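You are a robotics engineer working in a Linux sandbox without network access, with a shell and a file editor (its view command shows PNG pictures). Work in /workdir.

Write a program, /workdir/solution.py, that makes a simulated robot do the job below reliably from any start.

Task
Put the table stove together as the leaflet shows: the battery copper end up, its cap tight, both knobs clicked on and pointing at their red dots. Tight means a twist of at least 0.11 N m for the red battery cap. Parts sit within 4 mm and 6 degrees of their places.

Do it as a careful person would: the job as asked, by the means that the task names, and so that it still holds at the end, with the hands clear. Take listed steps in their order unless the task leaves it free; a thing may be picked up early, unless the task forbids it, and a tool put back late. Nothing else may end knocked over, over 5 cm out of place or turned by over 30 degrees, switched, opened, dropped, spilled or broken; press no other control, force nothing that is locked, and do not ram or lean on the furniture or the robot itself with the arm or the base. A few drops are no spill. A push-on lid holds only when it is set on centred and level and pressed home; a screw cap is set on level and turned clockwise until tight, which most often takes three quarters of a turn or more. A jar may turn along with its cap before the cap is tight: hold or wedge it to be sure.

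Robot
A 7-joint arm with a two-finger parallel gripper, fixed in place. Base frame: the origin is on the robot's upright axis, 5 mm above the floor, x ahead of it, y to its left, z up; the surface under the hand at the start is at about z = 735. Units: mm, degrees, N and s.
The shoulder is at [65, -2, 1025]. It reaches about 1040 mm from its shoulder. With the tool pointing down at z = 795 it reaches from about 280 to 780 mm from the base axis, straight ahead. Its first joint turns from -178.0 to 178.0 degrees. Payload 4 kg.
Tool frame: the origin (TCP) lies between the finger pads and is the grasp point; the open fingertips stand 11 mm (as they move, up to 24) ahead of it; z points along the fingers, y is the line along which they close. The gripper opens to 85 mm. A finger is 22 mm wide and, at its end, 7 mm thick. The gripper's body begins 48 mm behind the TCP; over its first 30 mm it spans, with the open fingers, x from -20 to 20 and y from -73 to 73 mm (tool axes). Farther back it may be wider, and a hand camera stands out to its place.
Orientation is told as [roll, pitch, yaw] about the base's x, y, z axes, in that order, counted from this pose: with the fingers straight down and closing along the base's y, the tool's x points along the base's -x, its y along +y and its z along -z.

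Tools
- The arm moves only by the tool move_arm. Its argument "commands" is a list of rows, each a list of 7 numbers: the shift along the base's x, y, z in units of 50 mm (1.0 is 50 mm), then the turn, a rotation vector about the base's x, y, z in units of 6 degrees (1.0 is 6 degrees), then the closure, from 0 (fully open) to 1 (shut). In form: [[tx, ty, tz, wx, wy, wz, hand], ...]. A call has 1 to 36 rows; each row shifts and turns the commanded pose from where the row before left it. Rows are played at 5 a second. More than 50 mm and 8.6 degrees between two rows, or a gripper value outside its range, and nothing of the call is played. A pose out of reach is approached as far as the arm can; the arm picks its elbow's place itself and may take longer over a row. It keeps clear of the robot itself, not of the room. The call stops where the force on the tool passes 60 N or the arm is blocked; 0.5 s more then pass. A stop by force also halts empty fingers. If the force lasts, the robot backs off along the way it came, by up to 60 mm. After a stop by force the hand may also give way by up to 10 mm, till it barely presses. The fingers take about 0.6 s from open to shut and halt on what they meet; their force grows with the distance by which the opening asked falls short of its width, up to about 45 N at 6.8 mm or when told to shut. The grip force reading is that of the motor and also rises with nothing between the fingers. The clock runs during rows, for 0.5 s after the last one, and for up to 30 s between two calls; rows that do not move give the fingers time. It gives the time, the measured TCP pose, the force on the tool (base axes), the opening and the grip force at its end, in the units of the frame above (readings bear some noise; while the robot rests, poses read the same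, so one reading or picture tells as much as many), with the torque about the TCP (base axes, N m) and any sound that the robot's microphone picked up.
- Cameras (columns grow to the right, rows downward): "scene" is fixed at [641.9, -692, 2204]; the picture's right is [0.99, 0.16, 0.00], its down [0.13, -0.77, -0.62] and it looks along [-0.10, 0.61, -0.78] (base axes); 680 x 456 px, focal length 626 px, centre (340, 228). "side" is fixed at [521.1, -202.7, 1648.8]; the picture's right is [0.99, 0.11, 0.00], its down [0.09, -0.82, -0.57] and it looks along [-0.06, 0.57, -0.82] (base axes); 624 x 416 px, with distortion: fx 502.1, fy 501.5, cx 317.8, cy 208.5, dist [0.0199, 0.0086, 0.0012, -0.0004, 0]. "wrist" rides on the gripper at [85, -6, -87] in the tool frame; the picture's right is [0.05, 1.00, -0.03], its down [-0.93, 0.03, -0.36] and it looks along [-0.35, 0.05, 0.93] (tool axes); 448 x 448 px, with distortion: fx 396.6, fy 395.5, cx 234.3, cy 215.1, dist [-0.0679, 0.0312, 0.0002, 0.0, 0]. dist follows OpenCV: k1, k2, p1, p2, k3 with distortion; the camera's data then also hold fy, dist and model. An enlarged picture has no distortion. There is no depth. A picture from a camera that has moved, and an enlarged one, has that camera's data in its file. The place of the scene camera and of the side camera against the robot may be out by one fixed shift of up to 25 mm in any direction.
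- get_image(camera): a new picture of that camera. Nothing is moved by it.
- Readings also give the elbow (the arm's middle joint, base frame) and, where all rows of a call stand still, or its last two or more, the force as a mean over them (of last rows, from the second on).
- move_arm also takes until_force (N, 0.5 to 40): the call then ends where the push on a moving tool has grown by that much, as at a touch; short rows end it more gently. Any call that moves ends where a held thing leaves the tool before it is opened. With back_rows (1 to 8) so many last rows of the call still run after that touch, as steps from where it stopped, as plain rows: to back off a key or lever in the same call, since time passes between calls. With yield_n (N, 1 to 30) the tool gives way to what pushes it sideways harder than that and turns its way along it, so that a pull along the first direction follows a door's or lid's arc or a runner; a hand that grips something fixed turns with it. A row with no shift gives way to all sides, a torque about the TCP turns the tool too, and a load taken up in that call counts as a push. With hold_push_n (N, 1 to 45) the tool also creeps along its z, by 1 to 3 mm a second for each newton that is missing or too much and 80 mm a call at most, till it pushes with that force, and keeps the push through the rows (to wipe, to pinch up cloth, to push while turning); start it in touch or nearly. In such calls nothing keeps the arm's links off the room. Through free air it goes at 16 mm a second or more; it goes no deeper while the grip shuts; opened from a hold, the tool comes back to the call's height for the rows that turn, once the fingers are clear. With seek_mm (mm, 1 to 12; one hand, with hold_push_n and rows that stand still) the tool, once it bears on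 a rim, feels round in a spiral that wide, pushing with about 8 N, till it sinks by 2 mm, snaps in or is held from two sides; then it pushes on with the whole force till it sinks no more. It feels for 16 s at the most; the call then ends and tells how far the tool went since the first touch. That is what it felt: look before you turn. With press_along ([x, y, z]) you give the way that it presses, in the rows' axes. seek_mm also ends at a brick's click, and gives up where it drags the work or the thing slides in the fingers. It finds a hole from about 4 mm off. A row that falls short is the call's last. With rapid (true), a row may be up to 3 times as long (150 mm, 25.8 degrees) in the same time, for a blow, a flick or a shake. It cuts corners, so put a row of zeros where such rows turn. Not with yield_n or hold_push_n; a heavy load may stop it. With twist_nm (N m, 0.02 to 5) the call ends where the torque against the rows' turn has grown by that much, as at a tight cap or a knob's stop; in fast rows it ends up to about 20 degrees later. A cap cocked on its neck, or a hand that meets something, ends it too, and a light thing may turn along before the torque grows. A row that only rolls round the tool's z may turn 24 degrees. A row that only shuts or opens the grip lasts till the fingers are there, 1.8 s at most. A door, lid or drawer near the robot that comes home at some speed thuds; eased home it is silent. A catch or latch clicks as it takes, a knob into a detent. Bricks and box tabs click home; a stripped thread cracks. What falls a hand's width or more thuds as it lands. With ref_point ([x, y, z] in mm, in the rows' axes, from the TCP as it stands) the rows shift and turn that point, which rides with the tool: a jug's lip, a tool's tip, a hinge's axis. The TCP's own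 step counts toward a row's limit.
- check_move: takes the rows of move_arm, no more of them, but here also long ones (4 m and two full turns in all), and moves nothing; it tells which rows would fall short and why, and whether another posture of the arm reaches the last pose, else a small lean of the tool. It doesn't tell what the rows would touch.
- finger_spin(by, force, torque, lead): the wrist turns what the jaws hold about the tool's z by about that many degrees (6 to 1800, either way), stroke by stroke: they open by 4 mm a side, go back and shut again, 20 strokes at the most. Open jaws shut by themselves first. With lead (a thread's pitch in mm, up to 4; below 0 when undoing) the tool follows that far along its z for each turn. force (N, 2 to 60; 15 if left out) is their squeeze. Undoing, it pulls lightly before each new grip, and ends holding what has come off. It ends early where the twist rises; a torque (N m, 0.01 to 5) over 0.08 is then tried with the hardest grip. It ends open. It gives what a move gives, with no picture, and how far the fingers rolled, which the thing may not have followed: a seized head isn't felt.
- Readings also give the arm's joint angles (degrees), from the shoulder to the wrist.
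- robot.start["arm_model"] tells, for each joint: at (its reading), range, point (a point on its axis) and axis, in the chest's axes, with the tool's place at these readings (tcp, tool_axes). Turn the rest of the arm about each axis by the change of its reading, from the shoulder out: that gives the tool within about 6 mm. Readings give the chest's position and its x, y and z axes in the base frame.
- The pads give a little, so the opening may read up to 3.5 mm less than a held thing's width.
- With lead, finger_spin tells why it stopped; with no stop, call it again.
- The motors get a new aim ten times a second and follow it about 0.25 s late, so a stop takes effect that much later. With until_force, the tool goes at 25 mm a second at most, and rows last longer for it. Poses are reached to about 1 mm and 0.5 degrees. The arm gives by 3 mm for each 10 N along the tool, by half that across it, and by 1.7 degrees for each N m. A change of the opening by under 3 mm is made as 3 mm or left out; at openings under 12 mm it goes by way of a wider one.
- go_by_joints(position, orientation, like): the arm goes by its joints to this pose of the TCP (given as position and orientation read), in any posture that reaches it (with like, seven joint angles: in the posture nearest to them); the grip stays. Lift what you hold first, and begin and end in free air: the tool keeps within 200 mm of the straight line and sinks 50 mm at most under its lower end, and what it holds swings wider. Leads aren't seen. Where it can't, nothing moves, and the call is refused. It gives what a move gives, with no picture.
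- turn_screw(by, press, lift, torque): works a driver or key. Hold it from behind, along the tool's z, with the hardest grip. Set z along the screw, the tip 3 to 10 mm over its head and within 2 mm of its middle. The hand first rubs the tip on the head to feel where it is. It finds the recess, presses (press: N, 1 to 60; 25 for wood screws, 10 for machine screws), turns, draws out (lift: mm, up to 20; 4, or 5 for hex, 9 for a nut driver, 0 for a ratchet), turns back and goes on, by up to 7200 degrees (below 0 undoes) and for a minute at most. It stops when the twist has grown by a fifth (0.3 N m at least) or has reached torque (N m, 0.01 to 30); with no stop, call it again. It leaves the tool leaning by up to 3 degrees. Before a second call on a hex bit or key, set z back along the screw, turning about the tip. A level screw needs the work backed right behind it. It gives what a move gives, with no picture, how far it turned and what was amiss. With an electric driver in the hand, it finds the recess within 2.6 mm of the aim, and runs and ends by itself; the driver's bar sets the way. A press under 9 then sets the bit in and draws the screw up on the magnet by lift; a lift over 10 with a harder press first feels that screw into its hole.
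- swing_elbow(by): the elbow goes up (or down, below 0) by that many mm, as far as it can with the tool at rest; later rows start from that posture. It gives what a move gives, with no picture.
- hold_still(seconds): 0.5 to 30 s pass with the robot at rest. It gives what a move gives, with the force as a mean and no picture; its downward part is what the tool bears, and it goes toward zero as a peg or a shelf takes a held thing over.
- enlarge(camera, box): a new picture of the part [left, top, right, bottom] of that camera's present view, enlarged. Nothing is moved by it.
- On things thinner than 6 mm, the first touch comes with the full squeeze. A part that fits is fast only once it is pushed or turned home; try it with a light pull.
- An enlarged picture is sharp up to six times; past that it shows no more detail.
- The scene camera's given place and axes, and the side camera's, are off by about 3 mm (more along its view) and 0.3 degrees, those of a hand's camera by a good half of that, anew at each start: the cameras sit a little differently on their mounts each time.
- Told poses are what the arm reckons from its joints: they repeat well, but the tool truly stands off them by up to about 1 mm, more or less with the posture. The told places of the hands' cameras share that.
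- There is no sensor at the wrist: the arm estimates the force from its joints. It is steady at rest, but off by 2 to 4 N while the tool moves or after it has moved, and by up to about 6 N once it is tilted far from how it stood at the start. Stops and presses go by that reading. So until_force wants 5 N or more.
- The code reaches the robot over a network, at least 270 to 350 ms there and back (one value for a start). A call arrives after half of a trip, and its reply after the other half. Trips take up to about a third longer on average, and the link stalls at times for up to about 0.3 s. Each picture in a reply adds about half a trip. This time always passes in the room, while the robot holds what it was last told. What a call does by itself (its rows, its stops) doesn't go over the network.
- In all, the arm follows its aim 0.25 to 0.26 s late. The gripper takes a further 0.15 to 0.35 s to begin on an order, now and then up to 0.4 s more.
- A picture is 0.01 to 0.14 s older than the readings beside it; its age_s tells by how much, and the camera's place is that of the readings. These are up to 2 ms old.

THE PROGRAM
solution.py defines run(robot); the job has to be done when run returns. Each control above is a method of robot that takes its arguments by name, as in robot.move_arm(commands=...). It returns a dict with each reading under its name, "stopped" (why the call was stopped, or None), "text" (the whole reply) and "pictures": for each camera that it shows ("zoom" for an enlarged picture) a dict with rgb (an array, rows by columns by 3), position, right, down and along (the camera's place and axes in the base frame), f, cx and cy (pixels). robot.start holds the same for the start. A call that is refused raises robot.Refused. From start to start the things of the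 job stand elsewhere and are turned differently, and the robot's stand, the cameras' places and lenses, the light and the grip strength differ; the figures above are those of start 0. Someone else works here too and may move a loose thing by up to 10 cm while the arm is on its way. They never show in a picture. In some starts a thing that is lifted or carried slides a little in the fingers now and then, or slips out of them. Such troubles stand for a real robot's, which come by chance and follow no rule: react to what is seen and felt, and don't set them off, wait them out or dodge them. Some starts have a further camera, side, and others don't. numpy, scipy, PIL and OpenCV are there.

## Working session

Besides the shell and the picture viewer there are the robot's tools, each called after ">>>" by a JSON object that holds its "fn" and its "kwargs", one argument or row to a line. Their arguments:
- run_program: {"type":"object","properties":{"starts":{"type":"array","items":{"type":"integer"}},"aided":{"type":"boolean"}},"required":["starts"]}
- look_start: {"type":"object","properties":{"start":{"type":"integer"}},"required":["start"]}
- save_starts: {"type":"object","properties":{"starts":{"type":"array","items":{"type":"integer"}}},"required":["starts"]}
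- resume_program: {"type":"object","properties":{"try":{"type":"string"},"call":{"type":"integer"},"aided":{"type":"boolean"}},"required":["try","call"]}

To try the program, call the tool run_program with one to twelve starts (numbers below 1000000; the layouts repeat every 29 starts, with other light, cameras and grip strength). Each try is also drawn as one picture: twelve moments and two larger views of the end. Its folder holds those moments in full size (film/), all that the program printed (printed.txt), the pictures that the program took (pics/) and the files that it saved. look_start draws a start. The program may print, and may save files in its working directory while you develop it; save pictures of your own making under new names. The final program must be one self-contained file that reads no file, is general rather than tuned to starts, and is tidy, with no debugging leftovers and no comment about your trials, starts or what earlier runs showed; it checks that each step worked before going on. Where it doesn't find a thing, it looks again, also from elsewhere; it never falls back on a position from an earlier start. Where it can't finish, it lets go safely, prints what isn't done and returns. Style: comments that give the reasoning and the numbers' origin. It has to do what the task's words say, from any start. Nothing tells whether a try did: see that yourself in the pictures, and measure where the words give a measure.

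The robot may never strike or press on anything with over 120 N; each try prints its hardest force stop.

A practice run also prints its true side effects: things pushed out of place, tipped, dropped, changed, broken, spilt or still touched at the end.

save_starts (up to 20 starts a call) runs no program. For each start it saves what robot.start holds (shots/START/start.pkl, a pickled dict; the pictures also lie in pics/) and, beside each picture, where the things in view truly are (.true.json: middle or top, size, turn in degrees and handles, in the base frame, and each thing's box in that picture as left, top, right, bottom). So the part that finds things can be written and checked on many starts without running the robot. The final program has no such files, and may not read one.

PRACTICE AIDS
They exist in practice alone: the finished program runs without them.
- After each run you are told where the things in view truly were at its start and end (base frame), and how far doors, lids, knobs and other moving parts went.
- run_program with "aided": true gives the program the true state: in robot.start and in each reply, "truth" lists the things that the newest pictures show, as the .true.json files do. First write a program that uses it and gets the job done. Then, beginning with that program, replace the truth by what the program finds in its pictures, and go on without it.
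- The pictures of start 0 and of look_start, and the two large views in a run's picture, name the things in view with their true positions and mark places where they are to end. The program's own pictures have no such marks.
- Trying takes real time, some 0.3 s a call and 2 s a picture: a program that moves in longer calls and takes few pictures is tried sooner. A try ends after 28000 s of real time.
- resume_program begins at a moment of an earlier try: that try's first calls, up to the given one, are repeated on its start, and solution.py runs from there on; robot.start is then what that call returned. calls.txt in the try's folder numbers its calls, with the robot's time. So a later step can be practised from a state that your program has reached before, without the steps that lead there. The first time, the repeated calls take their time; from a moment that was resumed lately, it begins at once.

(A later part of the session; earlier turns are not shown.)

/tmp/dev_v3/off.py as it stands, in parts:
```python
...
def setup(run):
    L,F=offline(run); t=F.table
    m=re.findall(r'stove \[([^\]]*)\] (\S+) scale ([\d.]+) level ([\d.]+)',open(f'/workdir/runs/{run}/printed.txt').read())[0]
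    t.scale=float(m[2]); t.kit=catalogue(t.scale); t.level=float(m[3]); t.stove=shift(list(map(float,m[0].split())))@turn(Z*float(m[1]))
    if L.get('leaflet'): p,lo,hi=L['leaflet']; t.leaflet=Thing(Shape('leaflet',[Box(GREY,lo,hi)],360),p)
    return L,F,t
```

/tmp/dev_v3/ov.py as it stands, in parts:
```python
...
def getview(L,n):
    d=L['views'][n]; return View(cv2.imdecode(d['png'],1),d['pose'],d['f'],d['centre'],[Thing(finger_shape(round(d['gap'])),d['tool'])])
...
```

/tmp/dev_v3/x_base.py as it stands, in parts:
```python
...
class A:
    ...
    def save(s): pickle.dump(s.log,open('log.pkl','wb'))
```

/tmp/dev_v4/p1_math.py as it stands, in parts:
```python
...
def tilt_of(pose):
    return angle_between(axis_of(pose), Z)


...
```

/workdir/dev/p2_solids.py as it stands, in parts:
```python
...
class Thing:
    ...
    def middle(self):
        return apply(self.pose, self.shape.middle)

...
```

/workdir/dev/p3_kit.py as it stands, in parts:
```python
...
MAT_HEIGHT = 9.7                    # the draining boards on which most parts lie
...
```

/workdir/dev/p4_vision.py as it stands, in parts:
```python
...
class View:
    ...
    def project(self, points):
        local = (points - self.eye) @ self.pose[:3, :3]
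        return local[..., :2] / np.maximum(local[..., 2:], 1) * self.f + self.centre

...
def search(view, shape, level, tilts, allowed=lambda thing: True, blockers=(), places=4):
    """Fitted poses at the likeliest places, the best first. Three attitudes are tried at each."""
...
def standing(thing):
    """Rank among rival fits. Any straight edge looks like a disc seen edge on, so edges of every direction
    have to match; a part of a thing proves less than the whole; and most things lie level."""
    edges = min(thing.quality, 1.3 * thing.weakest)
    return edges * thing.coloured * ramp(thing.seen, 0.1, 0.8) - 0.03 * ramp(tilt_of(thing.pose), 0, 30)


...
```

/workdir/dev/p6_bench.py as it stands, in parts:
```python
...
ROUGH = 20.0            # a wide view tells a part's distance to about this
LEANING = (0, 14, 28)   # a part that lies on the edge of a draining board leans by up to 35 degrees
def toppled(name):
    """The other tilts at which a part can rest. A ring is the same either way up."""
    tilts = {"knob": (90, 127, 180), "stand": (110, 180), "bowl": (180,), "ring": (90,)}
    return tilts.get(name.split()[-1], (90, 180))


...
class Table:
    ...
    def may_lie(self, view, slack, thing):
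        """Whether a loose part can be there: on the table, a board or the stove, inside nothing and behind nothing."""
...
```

```bash
cd /workdir/dev && cat p1_math.py p5_arm.py hooks.py; cat tr.sh show.sh caps.py; cat ok.py
```

```text
import collections
import contextlib
import functools
import itertools
from dataclasses import dataclass, replace

import cv2
import numpy as np
from numpy.lib.stride_tricks import sliding_window_view
from scipy.spatial import ConvexHull
from scipy.spatial.transform import Rotation

# ---------------------------------------------------------------- geometry
# Millimetres and degrees throughout; a pose is a 4 x 4 matrix.

X, Y, Z = np.eye(3)
norm = np.linalg.norm


def unit(v):
    return v / np.maximum(norm(v, axis=-1, keepdims=True), 1e-12)


def wrap(degrees):
    return (degrees + 180) % 360 - 180


def heading(v):
    return np.degrees(np.arctan2(v[1], v[0]))


def angle_between(a, b):
    return np.degrees(np.arccos(np.clip(unit(a) @ unit(b), -1, 1)))


def shift(v):
    pose = np.eye(4)
    pose[:3, 3] = v
    return pose


def turn(vector, about=(0, 0, 0)):
    """The turn by a rotation vector (degrees) about a point."""
    pose = np.eye(4)
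    pose[:3, :3] = cv2.Rodrigues(np.radians(np.asarray(vector, float)))[0]
    pose[:3, 3] = about - pose[:3, :3] @ about
    return pose


def turn_vector(pose):
    return Rotation.from_matrix(pose[:3, :3]).as_rotvec(degrees=True)


def swing(a, b, about=(0, 0, 0)):
    """The shortest turn that takes direction a to direction b."""
    axis = np.cross(a, b)
    if norm(axis) < 1e-9:
        axis = np.cross(a, X if abs(a[0]) < 0.9 else Y)
    return turn(unit(axis) * angle_between(a, b), about)


def inverse(pose):
    out = np.eye(4)
    out[:3, :3] = pose[:3, :3].T
    out[:3, 3] = -pose[:3, :3].T @ pose[:3, 3]
    return out


def apply(pose, points):
    return np.asarray(points, float) @ pose[:3, :3].T + pose[:3, 3]


def origin(pose):
    return pose[:3, 3]


def axis_of(pose):
    return pose[:3, 2]


def tilt_of(pose):
    return angle_between(axis_of(pose), Z)


def ramp(value, zero, one):
    return np.clip((value - zero) / (one - zero), 0, 1)


# ---------------------------------------------------------------- the arm

DOWN = np.diag([-1.0, 1, -1, 1])    # the tool's axes at orientation [0, 0, 0]
ROW_MM, ROW_DEGREES = 45.0, 8.0     # just inside what move_arm allows for a row
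TOUCH = 7.0                         # N; the force reading wanders by up to 4 N in motion
MAST = 126.0                        # from the shoulder, the heading of the robot's own camera mast

Posture = collections.namedtuple("Posture", "wrist swivel bend roll")


class Trouble(Exception):
    """Something went wrong that a fresh look and another attempt may mend."""


class Arm:
    """Moves the tool by poses, and takes pictures with the wrist camera."""

    def __init__(self, robot):
        self.robot = robot
        self.read(robot.start)
        self.aim = self.pose    # what the next row starts from; a tool in contact stands off it
        self.opening = FULL_GAP
        self.heard = ""
        model, wrist = robot.start["arm_model"], robot.start["pictures"]["wrist"]
        joints = np.array([*model["point"], model["tcp"]])
        self.shoulder = robot.start["chest position"] + joints[0] * [1, 1, 0]
        self.upper_arm, self.forearm, self.hand_length = norm(np.diff(joints[1::2], axis=0), axis=1)
        self.span = self.upper_arm + self.forearm - 6   # keeps the elbow bent by 15 degrees
        self.mount = inverse(self.pose) @ camera_pose(wrist)
        self.f, self.centre = wrist["f"], np.array([wrist["cx"], wrist["cy"]])
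        self.frame = len(wrist["rgb"])
        self.camera_error = np.zeros(3)     # told place less true place, in the tool's axes

    def read(self, reply):
        self.pose = shift(reply["position"])
        self.pose[:3, :3] = Rotation.from_euler("xyz", reply["orientation"], degrees=True).as_matrix()
        self.pose = self.pose @ DOWN
        self.gap, self.joints = reply["finger_gap"], reply["joint angles"]

    def call(self, control, **arguments):
        try:
            reply = getattr(self.robot, control)(**arguments)
        except self.robot.Refused as refusal:
            raise Trouble(f"{control} was refused ({refusal})") from None
        if "position" in reply:
            self.read(reply)
        self.heard += f" {reply.get('heard', '')}"
        return reply

    def posture(self, pose):
        """With the elbow up: the wrist as seen from the shoulder, and the angles of its three joints."""
        wrist = origin(pose) - self.hand_length * axis_of(pose) - self.shoulder
        length = min(norm(wrist), self.span)
        ahead = unit(wrist)
        cosine = min((self.forearm ** 2 + length ** 2 - self.upper_arm ** 2) / (2 * self.forearm * length), 1)
        forearm = cosine * ahead - np.sqrt(max(1 - cosine ** 2, 0)) * unit(Z - ahead[2] * ahead)
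        aside = unit(np.cross(Z, wrist))
        swivel = heading([np.cross(aside, forearm), aside] @ axis_of(pose))
        x, y, z = forearm @ pose[:3, :3]
        return Posture(wrist, swivel, heading((z, np.hypot(x, y))), heading((x, y)))

    def strain(self, pose):
        """0 for an easy pose, 1 or 2 near a limit of the arm, infinite beyond it."""
        wrist, swivel, bend, roll = self.posture(pose)
        # Bend and roll end at 117 and 175 degrees; a straight wrist is singular; the pedestal takes up 230 mm.
        margins = np.array([(self.span - norm(wrist)) / 12, (norm(wrist[:2]) - 230) / 60,
                            (111 - bend) / 18, (bend - 12) / 15, (168 - abs(roll)) / 20])
        if margins.min() < 0:
            return np.inf
        # Swivelled past a right angle the wrist may flip over; near the mast the elbow has to give way.
        return float(ramp(margins, 1, 0) ** 2 @ [1, 1, 2, 1, 1] + 2 * ramp(abs(swivel), 60, 110) ** 2
                     + 2 * ramp(heading(wrist), MAST - 50, MAST - 15) ** 2)

    def drawn_in(self, pose):
        """The pose, drawn in as far as the arm's length demands, and lowered where the mast's head overhangs."""
        wrist = self.posture(pose).wrist
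        height = min(wrist[2], 330 + 25 * max(MAST - 50 - heading(wrist), 0))   # the head begins at 450
        excess = norm(wrist[:2]) - np.sqrt(self.span ** 2 - height ** 2)
        return shift((height - wrist[2]) * Z - max(excess, 0) * unit(wrist * [1, 1, 0])) @ pose

    def way(self, start, goal, step=ROW_MM):
        """Poses a row apart on the straight way. The hand rolls round the side that the last joint allows."""
        offset = origin(goal) - origin(start)
        lean = turn_vector(swing(axis_of(start), axis_of(goal)))

        def poses(roll):
            count = int(max(norm(offset) / step, np.hypot(norm(lean), roll) / ROW_DEGREES)) + 1
            return [shift(s * offset) @ turn(s * lean, origin(start)) @ start @ turn(s * roll * Z)
                    for s in np.linspace(0, 1, count + 1)]

        short = turn_vector(inverse(turn(lean) @ start) @ goal)[2]
        last_joint = np.unwrap([self.posture(pose).roll for pose in poses(short)], period=360)
        return poses(short + 360 * round(last_joint[-1] / 360))[1:]

    def move(self, *goals, step=ROW_MM, pause=1, **options):
        """Through the goals in straight legs, then some still rows to settle. Ends at any stop."""
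        path = [self.aim]
        for goal in goals:
            path += self.way(path[-1], goal, step)
        path += path[-1:] * pause
        rows = [[*(origin(b) - origin(a)) / 50, *turn_vector(b @ inverse(a)) / 6, 1 - self.opening / FULL_GAP]
                for a, b in itertools.pairwise(path)]
        for first in range(0, len(rows), 36):
            reply = self.call("move_arm", commands=np.array(rows[first:first + 36]).tolist(), **options)
            self.aim = self.pose if reply["stopped"] else path[:first + 37][-1]
            if reply["stopped"]:
                break
        return reply

    def go(self, *goals, **options):
        """A move through free air, which nothing should stop."""
        # A held push leaves the robot's own aim deeper than it tells, so the next move ends short.
        for legs in (goals, goals[-1:]):
            if stopped := self.move(*legs, **options)["stopped"]:
                raise Trouble(f"the arm {stopped}")
            self.aim = self.pose
            if norm(origin(self.pose) - origin(goals[-1])) < 8:
                return
        raise Trouble("the arm can't reach its goal")

    def set_opening(self, opening):
        self.opening = float(np.clip(opening, 0, FULL_GAP))
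        return self.move()

    def picture(self, corner, side):
        box = [int(v) for v in (*corner, *np.add(corner, side))]
        return self.call("enlarge", camera="wrist", box=box)["pictures"]["zoom"]

    def view(self, picture):
        fingers = Thing(finger_shape(round(self.gap)), self.pose)
        centre = np.array([picture["cx"], picture["cy"]]) - 0.5     # told from the corner of the first pixel
        pose = shift(-self.pose[:3, :3] @ self.camera_error) @ camera_pose(picture)
        return View(picture["rgb"], pose, picture["f"], centre, [fingers])

    def calibrate(self):
        """The camera sits up to some 6 mm off its told place. Where it sees the pads tells by how much."""
        self.set_opening(45)
        pads = Thing(pad_shape(self.gap), self.pose)
        view = self.look(pads.outline, 6)
        view.hand = []
        starts = [pads.moved(shift(self.pose[:3, :3] @ offset)) for offset in itertools.product((-3, 3), repeat=3)]
        seen = max((fit(view, start, 4, 0.2) for start in starts), key=lambda found: found.quality)
        if seen.quality > 0.5:
            self.camera_error += (seen.middle - pads.middle) @ self.pose[:3, :3]

    def look(self, points, margin):
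        """The view from here, enlarged so that it just holds the points with a margin in mm."""
        local = apply(inverse(self.pose @ self.mount), points)
        pixels = local[:, :2] / local[:, 2:] * self.f + self.centre
        low, high = np.clip([pixels.min(0), pixels.max(0)], 0, self.frame)
        side = int(np.clip((high - low).max() + 2 * margin * self.f / local[:, 2].mean(), self.frame / 6, self.frame))
        return self.view(self.picture(np.clip((low + high - side) // 2, 0, self.frame - side), side))

    def panorama(self, zoom):
        """The whole view from here, that many times as sharp: joined from enlarged tiles."""
        side = self.frame // zoom + 8
        corners = itertools.product(np.linspace(0, self.frame - side, zoom).round(), repeat=2)
        return self.view(joined([self.picture(corner, side) for corner in corners]))

    def aimed(self, point, distance, attitude):
        """The tool pose with that attitude whose camera looks at the point from that far."""
        camera = attitude @ self.mount
        return shift(point - distance * axis_of(camera) - origin(camera)) @ attitude






# ======================= DEV HOOKS
import pickle, sys, time, traceback
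np.set_printoptions(precision=1, suppress=True, linewidth=200)
_LOG = dict(views=[], fits=[], calls=[]); _S = dict(n=0, truth=[], depth=0, t=0)
_NAME = {'iron pot stand': 'pot stand', 'stove knob': 'knob', 'red battery cap': 'battery cap'}
_call = Arm.call
def _hcall(self, control, **a):
    _S['n'] += 1
    p0 = self.pose
    r = _call(self, control, **a)
    _LOG['calls'].append((_S['n'], control, a, p0, self.pose, self.gap))
    if r.get('truth'): _S['truth'] = r['truth']
    if control != 'enlarge':
        _S['t'] = r.get('time_s', 0)
        extra = {k: v for k, v in r.items() if k not in _KEYS and 'allow' not in k and 'stopped' not in k and k != 'mean force'}
        opts = {k: v for k, v in a.items() if k != 'commands'}
        print(f"   #{_S['n']} {r.get('time_s')} {control[:6]} n{len(a.get('commands', []))} {opts or ''} p{r.get('position')} o{r.get('orientation')} F{r.get('force')} T{r.get('torque')} g{r.get('finger_gap')}/{r.get('gripper_force')} j{np.round(self.joints).astype(int)[[2, 5, 6]]} {r['stopped'] or ''} {extra or ''}")
    return r
_KEYS = ['stopped', 'text', 'time_s', 'position', 'orientation', 'force', 'torque', 'finger_gap', 'gripper_force', 'joint angles', 'elbow', 'chest position', 'chest axes', 'pictures', 'arm_model', 'truth']
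Arm.call = _hcall
_view = Arm.view
def _hview(self, picture):
    v = _view(self, picture); v.no = len(_LOG['views'])
    _LOG['views'].append(dict(png=cv2.imencode('.png', v.rgb)[1], pose=v.pose, f=v.f, centre=v.centre, tool=self.pose, gap=self.gap, call=_S['n'], truth=_S['truth']))
    if globals().get('CAPTRUTH'): print('  cap', [(x['centre'], x['yaw']) for x in _S['truth'] if x['name'] in ('red battery cap', 'table stove')])
    return v
Arm.view = _hview
def _say(tag, view, prior, t):
    tr = [x for x in _S['truth'] if _NAME.get(x['name'], x['name']) == t.shape.name]
    e = ''
    if tr:
        x = min(tr, key=lambda x: norm(t.middle - x['centre'])); e = f"err{t.middle - x['centre']} truetilt {x['tilt']}"
    d = '' if prior is None else f"d{t.middle - prior.middle} {turn_vector(t.pose @ inverse(prior.pose))}"
    print(f"  v{view.no} {tag} {t.shape.name} q{t.quality:.2f} s{t.seen:.2f} c{t.coloured:.1f} at{t.middle} tilt {tilt_of(t.pose):.1f} {d} {e}")
    _LOG['fits'].append(dict(view=view.no, tag=tag, name=t.shape.name, pose=t.pose, prior=None if prior is None else prior.pose, q=t.quality, h=t.shape.height))
_fit = fit
def fit(view, thing, *a, **k):
    t = _fit(view, thing, *a, **k)
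    f = sys._getframe(1)
    while f.f_code.co_name.startswith('<') or f.f_code.co_name == 'refind': f = f.f_back
    if not _S['depth'] and f.f_code.co_name not in ('find_stove', 'calibrate') and not (a[1:2] == ((3, 6, 1),) and t.quality < .42): _say(f.f_code.co_name, view, thing, t)
    return t
_search = search
def search(view, *a, **k):
    _S['depth'] += 1
    try: found = _search(view, *a, **k)
    finally: _S['depth'] -= 1
    if view.size[0] < 500:
        for t in found[:2]: _say('search', view, None, t)
    return found
def _wrap(cls, name, after=None):
    if not hasattr(cls, name): return
    f = getattr(cls, name)
    def g(self, *a, **k):
        t0 = time.process_time()
        print(f"> {name}", *[getattr(x, 'name', '') for x in a[:1]], f"#{_S['n']}")
        r = f(self, *a, **k)
        if after: after(self, r, time.process_time() - t0, *a)
        return r
    setattr(cls, name, g)
_wrap(Table, 'find_stove', lambda s, r, t, *a: print('  stove', origin(s.stove), round(heading(s.stove[:, 0]), 1), f'{t:.1f}s'))
_wrap(Table, 'measure_stove', lambda s, r, t, *a: print('  stove', origin(s.stove), round(heading(s.stove[:, 0]), 1), 'scale %.4f level %.1f' % (s.scale, s.level), [x for x in _S['truth'] if x['name'] == 'table stove']))
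_wrap(Table, 'list_parts', lambda s, r, t, *a: print(f'  {len(s.loose)} parts {t:.1f}s', [(x.shape.name, x.middle.round().tolist(), round(float(x.quality), 2), round(tilt_of(x.pose))) for x in s.loose]))
_wrap(Fitter, 'plan', lambda s, r, t, part, *a: print(f'  plan {t:.1f}s', r and ('cost %.2f' % r[0].cost, 'width %.1f' % r[0].width, 'lean pick %.0f drop %.0f' % (180 - tilt_of(part.pose @ r[0].tool), 180 - tilt_of(r[1] @ r[0].tool)), origin(r[0].tool))))
for _n in ('do', 'set_aside', 'screw_tight'): _wrap(Fitter, _n)
_wrap(Arm, 'calibrate', lambda s, r, t: print('  calib', s.camera_error))
_wrap(Table, 'find_leaflet', lambda s, r, t: (_LOG.update(leaflet=s.leaflet and (s.leaflet.pose, s.leaflet.shape.solids[0].low, s.leaflet.shape.solids[0].high)), print('  leaflet', s.leaflet and (s.leaflet.middle, s.leaflet.shape.solids[0].high - s.leaflet.shape.solids[0].low))))
_run = run
def run(robot):
    try:
        globals().get('experiment', _run)(robot)
    except Exception:
        print(traceback.format_exc())
    _LOG['truth'] = _S['truth']; _LOG['truth0'] = robot.start.get('truth')
    pickle.dump(_LOG, open('log.pkl', 'wb'))
    print(' ' * 2700 + '\n', f"END calls {_S['n']} t {_S['t']} cpu {time.process_time():.0f} mem {__import__('resource').getrusage(0).ru_maxrss//1024}")
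#!/bin/bash
# tr.sh run-number [max lines]: troubles per start
for d in /workdir/runs/$1_*; do echo "== $(basename $d) $(tail -1 $d/printed.txt | tr -s ' ')"; awk '/^   #/{n=$1} /^[A-Za-z]/{print n, $0}' $d/printed.txt | cut -c1-140 | head -${2:-8}; done
#!/bin/bash
# show.sh run-glob [grep pattern]
sed -e "s/stopped in row \([0-9]*\): the force on the tool changed.*/STOP\1/" -e "s/{'mean force': \[[^]]*\]}//" -e "s/{'until_force': 7.0}/UF/" -e 's/move_a //' -e 's/, / /g' /workdir/runs/$1/printed.txt | grep -E "${2:-.}" | cut -c1-${3:-170}
import sys,re,glob,numpy as np
for d in sorted(glob.glob(f'/workdir/runs/{sys.argv[1]}_*')):
    t=open(d+'/printed.txt').read()
    m=re.findall(r'stove \[([^\]]*)\] \S+ scale ([\d.]+)',t)
    if not m or '> screw_tight' not in t: continue
    top=float(m[0][0].split()[2]); sc=float(m[0][1]); t=t[t.index('> screw_tight'):]
    z=[float(x.split()[2])-top-(2.1+10.45)*sc for x in re.findall(r'screw_tight battery cap q.* at\[([^\]]*)\]',t)]
    L=[l for l in t.split('\n') if l.startswith('   #')]; S=[i for i,l in enumerate(L) if 'twist_nm' in l]
    vec=lambda k,l:np.array(list(map(float,re.search(' '+k+r'\[([^\]]*)\]',l)[1].split(','))))
    s=''.join('S' if 'stopped' in L[i] else '.' for i in S)
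    print(d.split('/')[-1],'z %.1f..%.1f'%(z[0],z[-1]),s,'Fmax %.0f'%max(np.hypot(*vec('F',L[i])[:2]) for i in S),'Tend %.2f'%(vec('T',L[S[-1]+4])[2]-vec('T',L[S[-1]+5])[2]))
# ok.py run-number : judge from the last truth of each aided run
import sys,glob,pickle,numpy as np
for d in sorted(glob.glob(f'/workdir/runs/{sys.argv[1]}_*/log.pkl')):
    L=pickle.load(open(d,'rb')); T=L['truth']; s=[x for x in T if x['name']=='table stove']
    print(d.split('/')[-2],len(T),[(x['name'],x['tilt']) for x in T if x['tilt']>1 and 'leaflet' not in x['name']])
```

```bash
cd /workdir/dev && cat q4.py off.py; cat p4_vision.py
```

```text
from off import *
# surveys offline
for d in sorted(glob.glob('/workdir/runs/%s/log.pkl'%sys.argv[1])):
    run=d.split('/')[-2]
    try: L,F,t=setup(run)
    except Exception as e: print(run,e); continue
    V=[getview(L,n) for n in range(1,5)]; t0=time.process_time(); t.list_parts(V)
    T=[x for n in range(1,5) for x in L['views'][n]['truth']]
    bad=[];low=[]
    for p in t.loose:
        e=min([norm(p.middle-x['centre']) for x in T if NAME.get(x['name'],x['name'])==p.shape.name]+[999])
        if e>22: bad.append((p.shape.name,round(e),round(standing(p),2),round(tilt_of(p.pose))))
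        elif standing(p)<.5: low.append((p.shape.name,round(standing(p),2),round(p.quality,2),round(p.coloured,2),round(p.seen,2)))
    print(run,len(t.loose),'%.0fs'%(time.process_time()-t0),'BAD',bad,'low',low,flush=True)
from s1 import *
import re
def setup(run):
    L,F=offline(run); t=F.table
    m=re.findall(r'stove \[([^\]]*)\] (\S+) scale ([\d.]+) level ([\d.]+)',open(f'/workdir/runs/{run}/printed.txt').read())[0]
    t.scale=float(m[2]); t.kit=catalogue(t.scale); t.level=float(m[3]); t.stove=shift(list(map(float,m[0].split())))@turn(Z*float(m[1]))
    if L.get('leaflet'): p,lo,hi=L['leaflet']; t.leaflet=Thing(Shape('leaflet',[Box(GREY,lo,hi)],360),p)
    return L,F,t
# ---------------------------------------------------------------- seeing
# Things are found by sliding their projected edges and colours over a picture,
# and measured by fitting those edges to the picture's own.

BINS = 8            # edge directions told apart in a search
DIRECTIONS = np.arange(BINS) * np.pi / BINS
SEARCH_GRAIN = 0.8  # mm per pixel in a search: 16 pixels across the battery, the thinnest part
CELL = 32           # one projection serves this many pixels each way before perspective spoils it


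def camera_pose(picture):
    u, _, vt = np.linalg.svd(np.column_stack([picture["right"], picture["down"], picture["along"]]))
    pose = shift(picture["position"])
    pose[:3, :3] = u @ vt
    return pose


def joined(tiles):
    """One picture from overlapping enlargements that were taken from the same pose."""
    f = tiles[0]["f"]
    lefts = np.array([(-tile["cx"] / tile["f"], -tile["cy"] / tile["f"]) for tile in tiles]) * f
    corners = lefts - lefts.min(0)
    size = (corners.max(0) + len(tiles[0]["rgb"])).astype(int)
    rgb = np.zeros((size[1], size[0], 3), np.uint8)
    for tile, corner in zip(tiles, corners):
        zoom = f / tile["f"]
        placing = np.c_[zoom * np.eye(2), corner + (zoom - 1) / 2]
        cv2.warpAffine(tile["rgb"], placing, tuple(size), rgb, cv2.INTER_LINEAR, cv2.BORDER_TRANSPARENT)
    return {**tiles[-1], "rgb": rgb, "f": f, "cx": -lefts[:, 0].min(), "cy": -lefts[:, 1].min()}


def colour_classes(rgb):
    """Degrees of DARK, BRASS, RED and GREY. Ratios of channels outlast shadows and colour casts."""
    r, g, b = np.moveaxis(rgb.astype(np.float32), -1, 0)
    brightest = np.maximum(np.maximum(r, g), b)
    red = ramp((r - g - 0.8 * np.maximum(g - b, 0)) / (r + 8), 0.15, 0.28)
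    brass = ramp((np.minimum(r, g) - b) / (g + 8), 0.22, 0.38) * (1 - red)
    plain = 1 - np.maximum(red, brass)
    return np.stack([ramp(brightest, 125, 90) * plain, brass, red, ramp(brightest, 35, 65) * plain])


@functools.lru_cache(maxsize=1)
def gradients(view):
    """The picture's slopes per channel, and the least slope that stands out of its grain."""
    smooth = cv2.GaussianBlur(view.rgb.astype(np.float32), (0, 0), 0.9)
    gx, gy = cv2.Sobel(smooth, -1, 1, 0) / 8, cv2.Sobel(smooth, -1, 0, 1) / 8
    return gx, gy, max(0.8, 1.5 * float(np.median(np.sqrt((gx ** 2 + gy ** 2).sum(-1)))))


class View:
    """An undistorted picture with its camera's pose; hand is what of the robot may be in it."""

    def __init__(self, rgb, pose, f, centre, hand):
        self.rgb, self.pose, self.f, self.centre, self.hand = rgb, pose, f, np.asarray(centre), hand
        self.eye = origin(pose)
        self.size = np.array(rgb.shape[1::-1])
        self._reduced = {}

    def project(self, points):
        local = (points - self.eye) @ self.pose[:3, :3]
        return local[..., :2] / np.maximum(local[..., 2:], 1) * self.f + self.centre

    def depth(self, point):
        return (point - self.eye) @ axis_of(self.pose)

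    def ray(self, pixels):
        flat = (np.asarray(pixels) - self.centre) / self.f
        return unit(flat @ self.pose[:3, :2].T + axis_of(self.pose))

    def on_level(self, pixel, z):
        ray = self.ray(pixel)
        return self.eye + ray * (z - self.eye[2]) / min(ray[2], -0.2)

    def shows(self, points, blockers=()):
        pixels = self.project(points)
        shown = ((pixels > 2) & (pixels < self.size - 3)).all(1)
        for thing in (*self.hand, *blockers):
            shown &= ~thing.hides(self.eye, points)
        return shown

    def colours_at(self, points):
        column, row = np.clip(np.round(self.project(points)), 0, self.size - 1).astype(int).T
        return self.rgb[row, column]

    def reduced(self, depth):
        """This view at the search's grain for things that far away."""
        factor = round(depth / self.f / SEARCH_GRAIN * 25 + 0.5) / 25
        if factor > 0.9:
            return self
        if factor not in self._reduced:
            rgb = cv2.resize(self.rgb, None, fx=factor, fy=factor, interpolation=cv2.INTER_AREA)
            self._reduced[factor] = View(rgb, self.pose, self.f * factor, (self.centre + 0.5) * factor - 0.5, self.hand)
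        return self._reduced[factor]

    def evidence(self):
        """For each edge direction, then each colour: every CELL-wide window of its map, by centre pixel."""
        gx, gy, grain = gradients(self)
        xx, yy, xy = ((a * b).sum(-1) for a, b in ((gx, gx), (gy, gy), (gx, gy)))
        slope = np.sqrt(xx + yy)
        # Only ridges count, so that a strong edge is no broader than a faint one.
        strength = ramp(slope, grain, 3 * grain) * (slope > 0.7 * cv2.dilate(slope, np.ones((3, 3))))
        doubled = np.arctan2(2 * xy, xx - yy)
        maps = (strength * ramp(np.cos(doubled - 2 * direction), 0.5, 0.9) for direction in DIRECTIONS)
        maps = (cv2.GaussianBlur(cv2.dilate(m, np.ones((3, 3))), (0, 0), 0.8) for m in maps)
        maps = [(255 * m).astype(np.uint8) for m in itertools.chain(maps, colour_classes(self.rgb))]
        maps = np.pad(maps, ((0, 0), (3 * CELL, 3 * CELL), (3 * CELL, 3 * CELL)))
        return sliding_window_view(maps, (2 * CELL, 2 * CELL), (1, 2))[..., ::2, ::2]

    def support(self, layers, pixels):
        """The mean evidence for features at these pixels, for every second shift up to CELL each way."""
        column, row = np.clip(np.round(pixels) + 2 * CELL, 0, self.size + 4 * CELL).astype(int).T
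        return self.evidence[layers, row, column].sum(0, dtype=np.uint16) / (255 * max(len(pixels), 1))

    def edges_across(self, pixels, normals, reach, keep=7):
        """The picture's edges that cross each normal squarely: offsets in pixels, and strengths."""
        steps = np.arange(-int(reach) - 4, int(reach) + 5)
        tangents = normals[:, ::-1] * [1, -1]
        lines = [(pixels + aside * tangents)[:, None] + steps[:, None] * normals[:, None] for aside in (-1.5, 0, 1.5)]
        *slopes, grain = gradients(self)
        gx, gy = (sum(cv2.remap(g, line.astype(np.float32), None, cv2.INTER_CUBIC) for line in lines) / 3
                  for g in slopes)
        across, along = (norm(gx * d[:, None, :1] + gy * d[:, None, 1:], axis=2) for d in (normals, tangents))
        before, here, after = across[:, :-2], across[:, 1:-1], across[:, 2:]
        offsets = steps[1:-1] + np.clip((before - after) / np.minimum(2 * (before + after - 2 * here), -1e-6), -1, 1)
        strengths = ((here > before) & (here >= after)) * ramp(along[:, 1:-1] / (here + 1e-6), 0.55, 0.3)
        strengths *= 0.8 * ramp(here, 0.8 * grain, 2 * grain) + 0.2 * ramp(here, grain, 8 * grain)
        best = np.argsort(-strengths / (1 + abs(offsets) / len(steps)), axis=1)[:, :keep]
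        return np.take_along_axis(offsets, best, 1), np.take_along_axis(strengths, best, 1)


def edge_equations(view, thing, blockers, reach):
    """How each shown edge point moves across its edge as the thing shifts and turns, and the
    picture's edges near it; lengths in mm at the thing's distance. Also the share that shows."""
    step = np.clip(thing.shape.extent / 14, 0.5, 3.0)
    points, tangents = thing.shape.edges(apply(inverse(thing.pose), view.eye), step)
    points, tangents = apply(thing.pose, points), tangents @ thing.pose[:3, :3].T
    shown = view.shows(points, blockers)
    if shown.sum() < 12:
        return None
    points, tangents = points[shown], tangents[shown]
    pixels = view.project(points)
    normals = unit(view.project(points + 0.01 * tangents) - pixels)[:, ::-1] * [1, -1]
    per_mm = view.f / view.depth(thing.middle)
    shifts = np.stack([((view.project(points + 0.01 * d) - pixels) * normals).sum(1) for d in (X, Y, Z)], 1)
    shifts /= 0.01 * per_mm
    offsets, strengths = view.edges_across(pixels, normals, reach * per_mm)
    slopes = np.c_[shifts, np.radians(np.cross(points - thing.middle, shifts))]
    return slopes, offsets / per_mm, strengths, shown.mean()


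def fit(view, thing, mm, degrees, blockers=(), frame=np.eye(4)):
    """The thing, moved by about mm and degrees (numbers, or one per axis of the frame) onto its edges.

    Chamfers and shadows put like edges a millimetre apart, so each round tries
    many starting points at once in the linearised problem and keeps the best."""
    spread = np.r_[np.broadcast_to(mm, 3), np.broadcast_to(degrees, 3)].astype(float)
    axes = np.kron(np.eye(2), frame[:3, :3])
    prior = axes @ np.diag(spread ** -2) @ axes.T
    sharp = 0.1 + 0.6 * view.depth(thing.middle) / view.f
    doubt = min(3.0, spread[:3].max() + np.radians(spread[3:].max()) * thing.shape.extent / 3)
    random, moved = np.random.default_rng(0), np.zeros(6)
    for scatter, starts in ((doubt, 32), (doubt / 2, 24), (0.6, 24), (0.3, 8), (0, 1)):
        equations = edge_equations(view, thing, blockers, 2.5 * scatter + 3 * sharp)
        if equations is None:
            return Thing(thing.shape, thing.pose, 0.0, 0.0)
        slopes, offsets, strengths, seen = equations
        count = len(slopes)
        # Starts are drawn so that each moves the edges by about scatter, within the prior.
        stiffness = np.linalg.cholesky(4 * slopes.T @ slopes / count / (scatter + 1e-3) ** 2 + prior)
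        trials = random.standard_normal((starts, 6)) @ np.linalg.inv(stiffness)
        trials[0] = 0
        for width in np.geomspace(sharp + scatter / 2, sharp, 6):
            misses = offsets - (trials @ slopes.T)[..., None]
            votes = strengths * np.maximum(1 - (misses / (2.5 * width)) ** 2, 0) ** 2
            chosen = votes.argmax(2)[..., None]
            votes, misses = (np.take_along_axis(a, chosen, 2)[..., 0] for a in (votes, misses))
            # Neighbouring points err together: a whole outline counts as some 100 measurements.
            weighted = (votes * 100 * seen / count / width ** 2)[:, None] * slopes.T
            pull = weighted @ misses[..., None] - ((moved + trials) @ prior)[..., None]
            trials = trials + np.linalg.solve(weighted @ slopes + prior, pull)[..., 0]
        best = np.argmax(votes.mean(1) - 0.004 * (((moved + trials) @ axes / spread) ** 2).sum(1))
        thing = thing.moved(shift(trials[best, :3]) @ turn(trials[best, 3:], thing.middle))
        moved += trials[best]
    facing = (slopes[:, :3] @ view.pose[:3, :2] @ np.array([np.cos(DIRECTIONS), np.sin(DIRECTIONS)])) ** 4
    weakest = (votes[best] @ facing / facing.sum(0)).min()
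    return Thing(thing.shape, thing.pose, votes[best].mean(), seen, colour_match(view, thing, blockers), count, weakest)


def refind(view, thing, mm, degrees, blockers=()):
    """Like fit, but a poor match is also tried from 6 mm to every side."""
    best = fit(view, thing, mm, degrees, blockers)
    if best.quality > 0.55:
        return best
    starts = [thing.moved(shift(turn(side * Z)[:3, 0] * 6)) for side in range(0, 360, 60)]
    return max([best, *(fit(view, start, mm, degrees, blockers) for start in starts)],
               key=lambda found: found.quality * ramp(found.seen, 0, 0.4))


def colour_match(view, thing, blockers):
    spots = apply(thing.pose, thing.shape.spots)
    shown = view.shows(spots, (thing, *blockers))
    if not shown.any():
        return 1.0
    classes = colour_classes(view.colours_at(spots[shown]))
    return float(ramp(classes[thing.shape.colours[shown], np.arange(shown.sum())].mean(), 0.3, 0.85))


def attitudes(shape, tilts):
    """Orientations at these tilts, so dense that no edge is more than about 3 mm from the nearest."""
    pitch = np.clip(np.degrees(6 / shape.extent), 6, 20)
    spins = np.arange(0, shape.period or 1, pitch)
    result = []
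    for tilt in tilts:
        sides = max(1, int(round(360 * np.sin(np.radians(tilt)) / max(pitch, 12))))
        for side in np.radians(np.arange(sides) * 360 / sides):
            result += [turn(tilt * np.array([np.cos(side), np.sin(side), 0])) @ turn(Z * s) for s in spins]
    return result


def proposals(view, shape, level, tilts):
    """Rough poses of the shape resting at that height, the likeliest first. Level ones have a head start."""
    small = view.reduced(view.depth(view.on_level(view.size / 2, level)))
    cells = [np.array(c) for c in itertools.product(*(range(CELL, n + CELL - 8, 2 * CELL) for n in small.size))]
    found = []
    for number, attitude in enumerate(attitudes(shape, tilts)):
        sample = Thing(shape, attitude @ shift(-shape.middle))
        z, worthwhile = level - sample.foot, []
        for cell in cells:
            pose = shift(small.on_level(cell, z)) @ sample.pose
            points, tangents, spots, colours = shape.aspect(apply(inverse(pose), small.eye))
            colour = small.support(BINS + colours, small.project(apply(pose, spots)))
            if colour.max() < 0.2:
                continue
            pixels = small.project(apply(pose, points))
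            dx, dy = (small.project(apply(pose, points + 0.1 * tangents)) - pixels).T
            doubled = (dy - 1j * dx) ** 2
            layers = np.round(np.angle(doubled) / (2 * np.pi) * BINS).astype(int) % BINS
            lengthwise = (doubled * doubled.sum().conjugate()).real > 0
            score = colour * np.sqrt(np.prod([small.support(layers[some], pixels[some])
                                              for some in (lengthwise, ~lengthwise)], axis=0))
            row, column = np.unravel_index(score.argmax(), score.shape)
            if score[row, column] > 0.06:
                worthwhile.append(cell)
            if score[row, column] > 0.25:
                place = small.on_level(cell + 2 * np.array([column, row]) - CELL, z)
                found.append(Thing(shape, shift(place) @ sample.pose, score[row, column]))
        # Where the first attitude finds next to nothing, no other will find the thing.
        if number == 0:
            cells = worthwhile
    return sorted(found, key=lambda thing: -thing.quality * (1.15 if thing.pose[2, 2] > 0.999 else 1))


def search(view, shape, level, tilts, allowed=lambda thing: True, blockers=(), places=4):
    """Fitted poses at the likeliest places, the best first. Three attitudes are tried at each."""
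    groups = []
    for rough in proposals(view, shape, level, tilts)[:3000]:
        group = next((g for g in groups if norm(g[0].middle - rough.middle) < shape.extent), None)
        if group is None and len(groups) < places and allowed(rough):
            groups.append([rough])
        elif group and len(group) < 3 and rough.quality > 0.8 * group[0].quality \
                and all(norm(rough.pose[:3, :3] - other.pose[:3, :3]) > 0.4 for other in group):
            group.append(rough)
    found = [max((fit(view, rough, (4, 4, 7), 10, blockers) for rough in group), key=standing) for group in groups]
    return sorted(filter(allowed, found), key=standing, reverse=True)


def printed_points(first, second):
    """Points in space where two views show the same detail of a print."""
    sift = cv2.SIFT_create(2000)
    (keys, looks), (other_keys, other_looks) = (sift.detectAndCompute(view.rgb, None) for view in (first, second))
    pairs = cv2.BFMatcher(cv2.NORM_L2, crossCheck=True).match(looks, other_looks)
    a = first.ray([keys[pair.queryIdx].pt for pair in pairs])
    b = second.ray([other_keys[pair.trainIdx].pt for pair in pairs])
    across, base = np.cross(a, b), second.eye - first.eye
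    length = (np.cross(base, b) * across).sum(1) / np.maximum((across ** 2).sum(1), 1e-12)
    meeting = (abs(unit(across) @ base) < 2) & (length > 200) & (length < 1200)
    return (first.eye + a * length[:, None])[meeting]


def ledge_beside(view, thing, height, others):
    """A slab of that height behind the plainest straight edge within a finger's room of the thing, or None."""
    reach = int(thing.shape.radius) + 25
    top = shift([*thing.middle[:2], thing.foot + height])
    ticks = np.arange(-reach, reach + 1)
    points = apply(top, np.stack(np.meshgrid(ticks, ticks, [0]), -1).reshape(-1, 3))
    ground = points + (points - view.eye) * height / (view.eye[2] - points[0, 2])
    free = cv2.erode(view.shows(ground, [thing, *others]).reshape(len(ticks), -1).astype(np.uint8), np.ones((5, 5)))
    plan = np.where(free[..., None], view.colours_at(points).reshape(*free.shape, 3), np.nan)
    best, ledge = 0.4, None
    for side in range(0, 360, 3):
        turning = cv2.getRotationMatrix2D((reach, reach), side, 1)
        half = cv2.warpAffine(plan, turning, free.shape, borderValue=[np.nan] * 3)[:, reach:]
        # Less the slope on either side, so that soft shadows don't count; 12 grey levels are well over the grain.
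        steps = np.clip((1.5 * (half[:, 4:-2] - half[:, 2:-4]) - 0.5 * (half[:, 6:] - half[:, :-6])) / 12, -1, 1)
        shares = abs(np.nansum(steps, 0) / (np.isfinite(steps).sum(0) + 10)).max(1)
        if shares.max() > best:
            slab = Box(GREY, (shares.argmax() + 3, -reach, -height), (2 * reach, reach, 0), side)
            best, ledge = shares.max(), Thing(Shape("ledge", [slab], 360), top)
    return ledge


def standing(thing):
    """Rank among rival fits. Any straight edge looks like a disc seen edge on, so edges of every direction
    have to match; a part of a thing proves less than the whole; and most things lie level."""
    edges = min(thing.quality, 1.3 * thing.weakest)
    return edges * thing.coloured * ramp(thing.seen, 0.1, 0.8) - 0.03 * ramp(tilt_of(thing.pose), 0, 30)


def explained(thing):
    """Rank among attitudes of one thing. A plain face fits a detailed one too, but explains fewer of its edges."""
    return thing.points * (standing(thing) - 0.4)
```

```bash
cd /workdir/dev && cat p3_kit.py
```

```text
# ---------------------------------------------------------------- the stove and its parts
# Dimensions are measured from close pictures of a middle-sized stove. A real
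# one is a few percent larger or smaller, all of its parts by the same factor.

BURNER_X, BURNER_Y = 74.1, 28.5     # stove frame: origin amid the top, y away from the knobs
SPINDLE_X, SPINDLE_Y = 44.5, -81.6  # each red dot lies straight along +y from its spindle
WELL_X, WELL_Y = 118.7, -74.0
BODY_HEIGHT = 59.0
MAT_HEIGHT = 9.7                    # the draining boards on which most parts lie


def catalogue(scale):
    """Every shape of the job at the given size, by name."""
    def lathe(colour, *outline, smooth=()):
        return Lathe(colour, outline, smooth, scale)

    def box(colour, low, high, yaw=0):
        return Box(colour, low, high, yaw, scale)

    def peg(colour, r, low, high, chamfer):
        return lathe(colour, (0, low), (r, low), (r, high - chamfer), (r - chamfer, high), (0, high))

    def rod(colour, r, low, high):
        return lathe(colour, (0, low), (r, low), (r, high), (0, high))

    shapes = [
        Shape("body", [box(GREY, (-153, -113, -BODY_HEIGHT), (153, 113, 0)),
                       box(BRASS, (153, 45, -55), (165, 70, -30))], 360),
        Shape("boss", [peg(GREY, 19, 0, 9.5, 1.9), peg(BRASS, 7.6, 9.5, 20.9, 1.9)]),
        Shape("spindle", [peg(BRASS, 2.85, 0, 11, 0.95)]),
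        Shape("well", [lathe(DARK, (8.5, 0), (10.3, 0), (10.3, 11.5), (8.5, 11.5), smooth=[0])]),
        Shape("drip bowl", [lathe(GREY, (20.1, 0), (44.8, 0), (49.05, 14.2), (46.5, 14.2),
                                  (40.9, 2.8), (20.1, 2.8))]),
        # The leaflet's view from above has the prongs on the stove's diagonals.
        Shape("pot stand", [lathe(DARK, (51.3, 0), (58.9, 0), (58.9, 8), (51.3, 8))]
              + [box(DARK, (inner, -2.4, low), (58.8, 2.4, high), yaw) for yaw in (45, 135, 225, 315)
                 for inner, low, high in ((52.2, 8, 55.3), (19.3, 46.5, 55.3))], 90),
        # The white pointer lies along +y. The bar's rounded edges show a little inside its true size.
        Shape("knob", [lathe(DARK, (3.4, 0), (16.25, 0), (16.25, 9.95), (14.27, 12.25), (0, 12.25), (0, 11), (3.4, 11),
                             smooth=[6]),
                       box(DARK, (-5.5, -14.3, 12.25), (5.5, 14.3, 23.4)),
                       box(GREY, (-1.58, 1.77, 24.39), (1.58, 13.5, 24.4))], 360),
        Shape("battery", [rod(DARK, 6.66, 0, 32.3), rod(BRASS, 6.66, 32.3, 46.4), rod(GREY, 2.5, 46.4, 48)]),
        Shape("battery cap", [lathe(RED, (11, 0), (14.58, 0), (14.58, 16.9), (14.24, 16.9), (14.24, 18.95),
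                                    (12.35, 20.9), (0, 20.9), (0, 17.5), (11, 17.5), smooth=[3, 8])]),
    ]
    for size, r in (("large", 26.65), ("small", 20.95)):
        step, bore = r - 7.1, r - 6.45
        shapes += [
            Shape(f"{size} burner head", [lathe(GREY, (8.2, 0), (r, 0), (r, 13), (r - 0.6, 13.6), (step, 13.6),
                                                (step, 17.2), (step - 1.2, 18.4), (8.2, 18.4))]),
            Shape(f"{size} flame ring", [lathe(BRASS, (bore, 0), (r, 0), (r, 10.8), (r - 0.6, 11.4), (bore, 11.4))]),
            Shape(f"{size} burner lid", [lathe(DARK, (0, 0), (step, 0), (step, 6.1), (r + 0.75, 6.1),
                                               (r + 0.75, 12.65), (r - 0.3, 13.7), (0, 13.7), smooth=[5])]),
        ]
    return {shape.name: shape for shape in shapes}


@dataclass
class Hold:
    """A way to grip a part."""

    tool: np.ndarray    # the tool's axes at the middle of the contact, in the part's frame
    width: float
    bite: float         # how far the fingertips may reach past that middle
    period: int = 15    # the hold recurs this often round the part
    cost: float = 0.0


def holds(shape, scale):
    def across(z, bite, cost=0.0):
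        return Hold(shift(z * scale * Z) @ DOWN, 2 * shape.radius, bite, cost=cost)

    # The bowl is too wide for the jaws and is taken by its wall, which slants by 22.5 degrees.
    wall = shift(scale * np.array([0, 46.3, 10.5])) @ turn(-22.5 * X) @ DOWN
    floor = shift(scale * np.array([0, 33, 1.4])) @ DOWN
    prong = turn(45 * Z) @ shift(scale * np.array([49, 0, 47])) @ DOWN
    bar = shift(18 * scale * Z) @ turn(90 * Z) @ DOWN
    return {
        "bowl": [Hold(wall, 3.5, 5), Hold(wall @ turn(180 * Z), 3.5, 5), Hold(floor, 26 * scale, 4, cost=9)],
        # With the stand's middle on the camera's side, all of it shows while it is held.
        "stand": [Hold(prong, 5, 12, 90), Hold(prong @ turn(180 * Z), 5, 12, 90, cost=1.5)],
        "head": [across(7, 4.5)],
        "ring": [across(6, 3.5)],
        "lid": [across(9.5, 4), Hold(shift(Z) @ DOWN, 2 * shape.radius - 15.7 * scale, 2.5, cost=9)],
        "knob": [Hold(bar, 11.1 * scale, 4, 180), across(6, 3.5, cost=1.5)],
        "battery": [across(41, 5)],
        "cap": [across(12, 5), across(15.5, 3.5, cost=1.5)],
    }[shape.name.split()[-1]]


@dataclass(frozen=True)
class Seat:
    """A place on the stove for one shape."""

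    name: str
    x: float
    y: float
    z: float = 0.0
    mate: "Seat" = None     # what the part is centred on
    entry: float = 0.0      # how far above its place the part first meets that mate
    proud: float = 0.0      # how far above its place the hand can set it down without force


def burner(size, x):
    boss = Seat("boss", x, BURNER_Y)
    bowl = Seat("drip bowl", x, BURNER_Y, 0, boss, 9.5)
    head = Seat(f"{size} burner head", x, BURNER_Y, 9.5, boss, 11.4)
    ring = Seat(f"{size} flame ring", x, BURNER_Y, 23.1, head, 4.8)
    lid = Seat(f"{size} burner lid", x, BURNER_Y, 28.4, ring, 6.1)
    return [boss, bowl, head, ring, lid, Seat("pot stand", x, BURNER_Y, 0, bowl, 14.2)]


BURNERS = burner("large", -BURNER_X), burner("small", BURNER_X)
WELL = Seat("well", WELL_X, WELL_Y)
KNOBS = [Seat("knob", x, SPINDLE_Y, 1, Seat("spindle", x, SPINDLE_Y), 10, 2) for x in (-SPINDLE_X, SPINDLE_X)]
BATTERY = Seat("battery", WELL_X, WELL_Y, -29, WELL, 40.5, 7)   # the fingers end at the rim; it slides home
CAP = Seat("battery cap", WELL_X, WELL_Y, 2.1, WELL, 17, 7)     # the thread draws it home
BARE_STOVE = [Seat("body", 0, 0), WELL, *(stack[0] for stack in BURNERS), *(knob.mate for knob in KNOBS)]
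# The leaflet's order: bowls, heads, rings, lids and stands in pairs, then knobs, battery and cap.
STEPS = [*itertools.chain(*zip(BURNERS[0][1:], BURNERS[1][1:])), *KNOBS, BATTERY, CAP]


# ---------------------------------------------------------------- the hand

FULL_GAP = 85.0


def fingertip(gap):
    """How far the tips stand ahead of the TCP: 11 mm open, 24 shut, on the arc of a 57.5 mm link."""
    return np.sqrt(57.5 ** 2 - (gap / 2 - 5.5) ** 2) - 33.2


@functools.cache
def hand_shape(gap):
    """The hand as boxes in the tool frame, the two pads and their backs first."""
    tip, half = fingertip(gap), gap / 2
    boxes = [((-wide, side * inner, tip - back), (wide, side * outer, tip - front))
             for wide, inner, outer, back, front in (
                 (11, half, half + 7, 38, 0), (9, half + 7, half + 13, 38, 5),
                 (14, half, half + 27, 55, 35), (20, 0, 56 + gap / 5, 115, 55))
             for side in (-1, 1)]
    boxes += [((-42, -45, -330), (42, 45, -85)),    # palm and wrist
              ((-60, -18, -118), (-36, 18, -72)),   # cable box
              ((55, -22, -125), (100, 22, -70)),    # camera
              ((36, -46, -170), (74, 46, -125))]    # the wrist's own camera housing
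    return Shape("hand", [Box(DARK, *corners) for corners in boxes], 360)


@functools.cache
def hand_corners(gap):
    return np.vstack([box.corners() for box in hand_shape(gap).solids])


def hand_room(pose, gap, thing):
    """The distance between the hand and the thing, up to 25 mm."""
    hand = Thing(hand_shape(round(gap)), pose)
    return min(hand.distance(thing.outline[::2]).min(), thing.distance(apply(pose, hand_corners(round(gap)))).min())


def pad_shape(gap):
    """The two pads as they look, each a rubber skin on a metal plate."""
    tip, half = fingertip(gap), gap / 2
    layers = [Box(DARK, (-10.5, side * (half + inner), tip - 38.2), (11.1, side * (half + outer), tip - short))
              for side in (-1, 1) for inner, outer, short in ((-0.2, 1.4, 2.5), (1.4, 6.5, 4.3))]
    return Shape("pads", layers, 360)


def footprint_shape(gap):
    """What lies right ahead of the two fingertips."""
    tip, half = fingertip(gap), gap / 2
    return Shape("footprint", [Box(DARK, (-7, side * half, tip), (7, side * (half + 7), tip + 10))
                               for side in (-1, 1)], 360)


@functools.cache
def finger_shape(gap):
    """What of the hand its own camera can see."""
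    return Shape("fingers", hand_shape(gap).solids[:8], 360)
```

```bash
cd /workdir/dev && export OMP_NUM_THREADS=1 OPENBLAS_NUM_THREADS=1 && cat s1.py | head -40; cat > q10.py <<'E'
from off import *
run=sys.argv[1]; name=sys.argv[2]
L,F,t=setup(run)
V=[getview(L,n) for n in range(1,5)]
T=[x for n in range(1,5) for x in L['views'][n]['truth'] if NAME.get(x['name'],x['name'])==name]
print([(x['centre'],x['tilt']) for x in T])
for tilts in ([0],(*LEANING,*toppled(name))):
    for i,v in enumerate(V):
        for p in search(v,t.kit[name],t.level+MAT_HEIGHT/2,tilts,lambda th: th.foot<t.level+30 and t.may_lie(v,ROUGH,th)):
            print(len(tilts),i+1,p.middle.round(),round(tilt_of(p.pose)),'st %.2f q %.2f c %.2f seen %.2f'%(standing(p),p.quality,p.coloured,p.seen), v.project(p.middle).round())
E
ls /workdir/runs | grep ^016; python3 q10.py 016_start7 battery
```

```text
from lf import *
def offline(run):
    L=load(run); s=int(run.split('start')[1])
    class R: pass
    r=R(); r.start=pickle.load(open(f'/workdir/shots/{s if s<32 else s%29}/start.pkl','rb'))
    F=Fitter(r); F.table.travel=lambda *a:None
    return L,F
if __name__=='__main__':
  ims=[]
  for run in sys.argv[1:]:
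    L,F=offline(run); t=F.table; V=[getview(L,n) for n in (0,1)]; it=iter(V); F.arm.panorama=lambda:next(it)
    t0=time.time(); b=t.find_leaflet()[0]; x=leaflet(L)
    print(run,'%.1fs'%(time.time()-t0),b.shape.solids[0].high-b.shape.solids[0].low,b.outline[:,2].min().round(),b.outline[:,2].max().round(),'tilt %.0f'%tilt_of(b.pose))
    ims.append(draw(V[0],[b],k=.5))
  mont(ims,'/tmp/ov.png',4,1)
016_start0
016_start1
016_start10
016_start13
016_start16
016_start17
016_start3
016_start4
016_start5
016_start7
016_start8
016_start9
[([644.0, 180.0, 774.0], 0), ([644.0, 180.0, 774.0], 0), ([644.0, 180.0, 774.0], 0), ([644.0, 180.0, 774.0], 0)]
1 1 [647. 179. 761.] 5 st 0.26 q 0.45 c 1.00 seen 1.00 [270. 413.]
1 1 [630. 233. 768.] 5 st 0.10 q 0.31 c 0.36 seen 1.00 [194. 430.]
1 1 [706. 121. 763.] 11 st 0.03 q 0.29 c 0.20 seen 1.00 [348. 345.]
1 2 [649. 172. 765.] 9 st 0.21 q 0.46 c 0.49 seen 1.00 [640. 414.]
1 4 [108. 543. 765.] 9 st 0.07 q 0.25 c 0.33 seen 1.00 [466. 476.]
5 1 [633. 235. 779.] 163 st 0.27 q 0.51 c 0.67 seen 1.00 [190. 425.]
5 1 [647. 179. 761.] 5 st 0.26 q 0.45 c 1.00 seen 1.00 [270. 413.]
5 1 [538. 122. 745.] 87 st 0.19 q 0.39 c 0.59 seen 1.00 [335. 553.]
5 1 [548. 140. 768.] 173 st 0.05 q 0.23 c 0.69 seen 1.00 [313. 543.]
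5 2 [643. 178. 759.] 163 st 0.48 q 0.74 c 0.77 seen 1.00 [628. 416.]
5 2 [633. 238. 756.] 95 st 0.16 q 0.20 c 1.00 seen 1.00 [559. 389.]
5 2 [536. 123. 754.] 72 st 0.11 q 0.36 c 0.38 seen 1.00 [620. 563.]
5 2 [668. 174. 753.] 91 st 0.09 q 0.26 c 0.47 seen 1.00 [645. 394.]
5 3 [246. 498. 753.] 91 st 0.18 q 0.23 c 1.00 seen 1.00 [328. 505.]
5 3 [215. 507. 746.] 89 st 0.14 q 0.18 c 1.00 seen 1.00 [292. 515.]
5 3 [219. 478. 749.] 97 st 0.14 q 0.18 c 0.94 seen 1.00 [313. 544.]
5 3 [ 79. 593. 750.] 86 st 0.13 q 0.38 c 0.46 seen 0.85 [103. 510.]
5 4 [191. 417. 763.] 169 st 0.52 q 0.68 c 0.82 seen 1.00 [580. 633.]
5 4 [298. 781. 747.] 74 st 0.22 q 0.37 c 0.67 seen 1.00 [686. 168.]
5 4 [216. 514. 767.] 178 st 0.19 q 0.41 c 0.73 seen 1.00 [604. 506.]
5 4 [259. 724. 748.] 104 st 0.19 q 0.42 c 0.67 seen 1.00 [642. 243.]
```

```bash
cd /workdir/dev && export OMP_NUM_THREADS=1 OPENBLAS_NUM_THREADS=1 && cat > q11.py <<'E'
from off import *
L,F,t=setup('016_start7')
ims=[]
for n,(x,y) in ((1,(270,413)),(2,(628,416)),(4,(580,633))):
    v=getview(L,n); print(v.rgb.shape); ims.append(cv2.resize(v.rgb[y-50:y+50,x-50:x+50],None,fx=4,fy=4,interpolation=cv2.INTER_CUBIC))
from PIL import Image
Image.fromarray(np.hstack(ims)).save('/tmp/ov.png')
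E
python3 q11.py
```

```text
(865, 865, 3)
(865, 865, 3)
(865, 865, 3)
```

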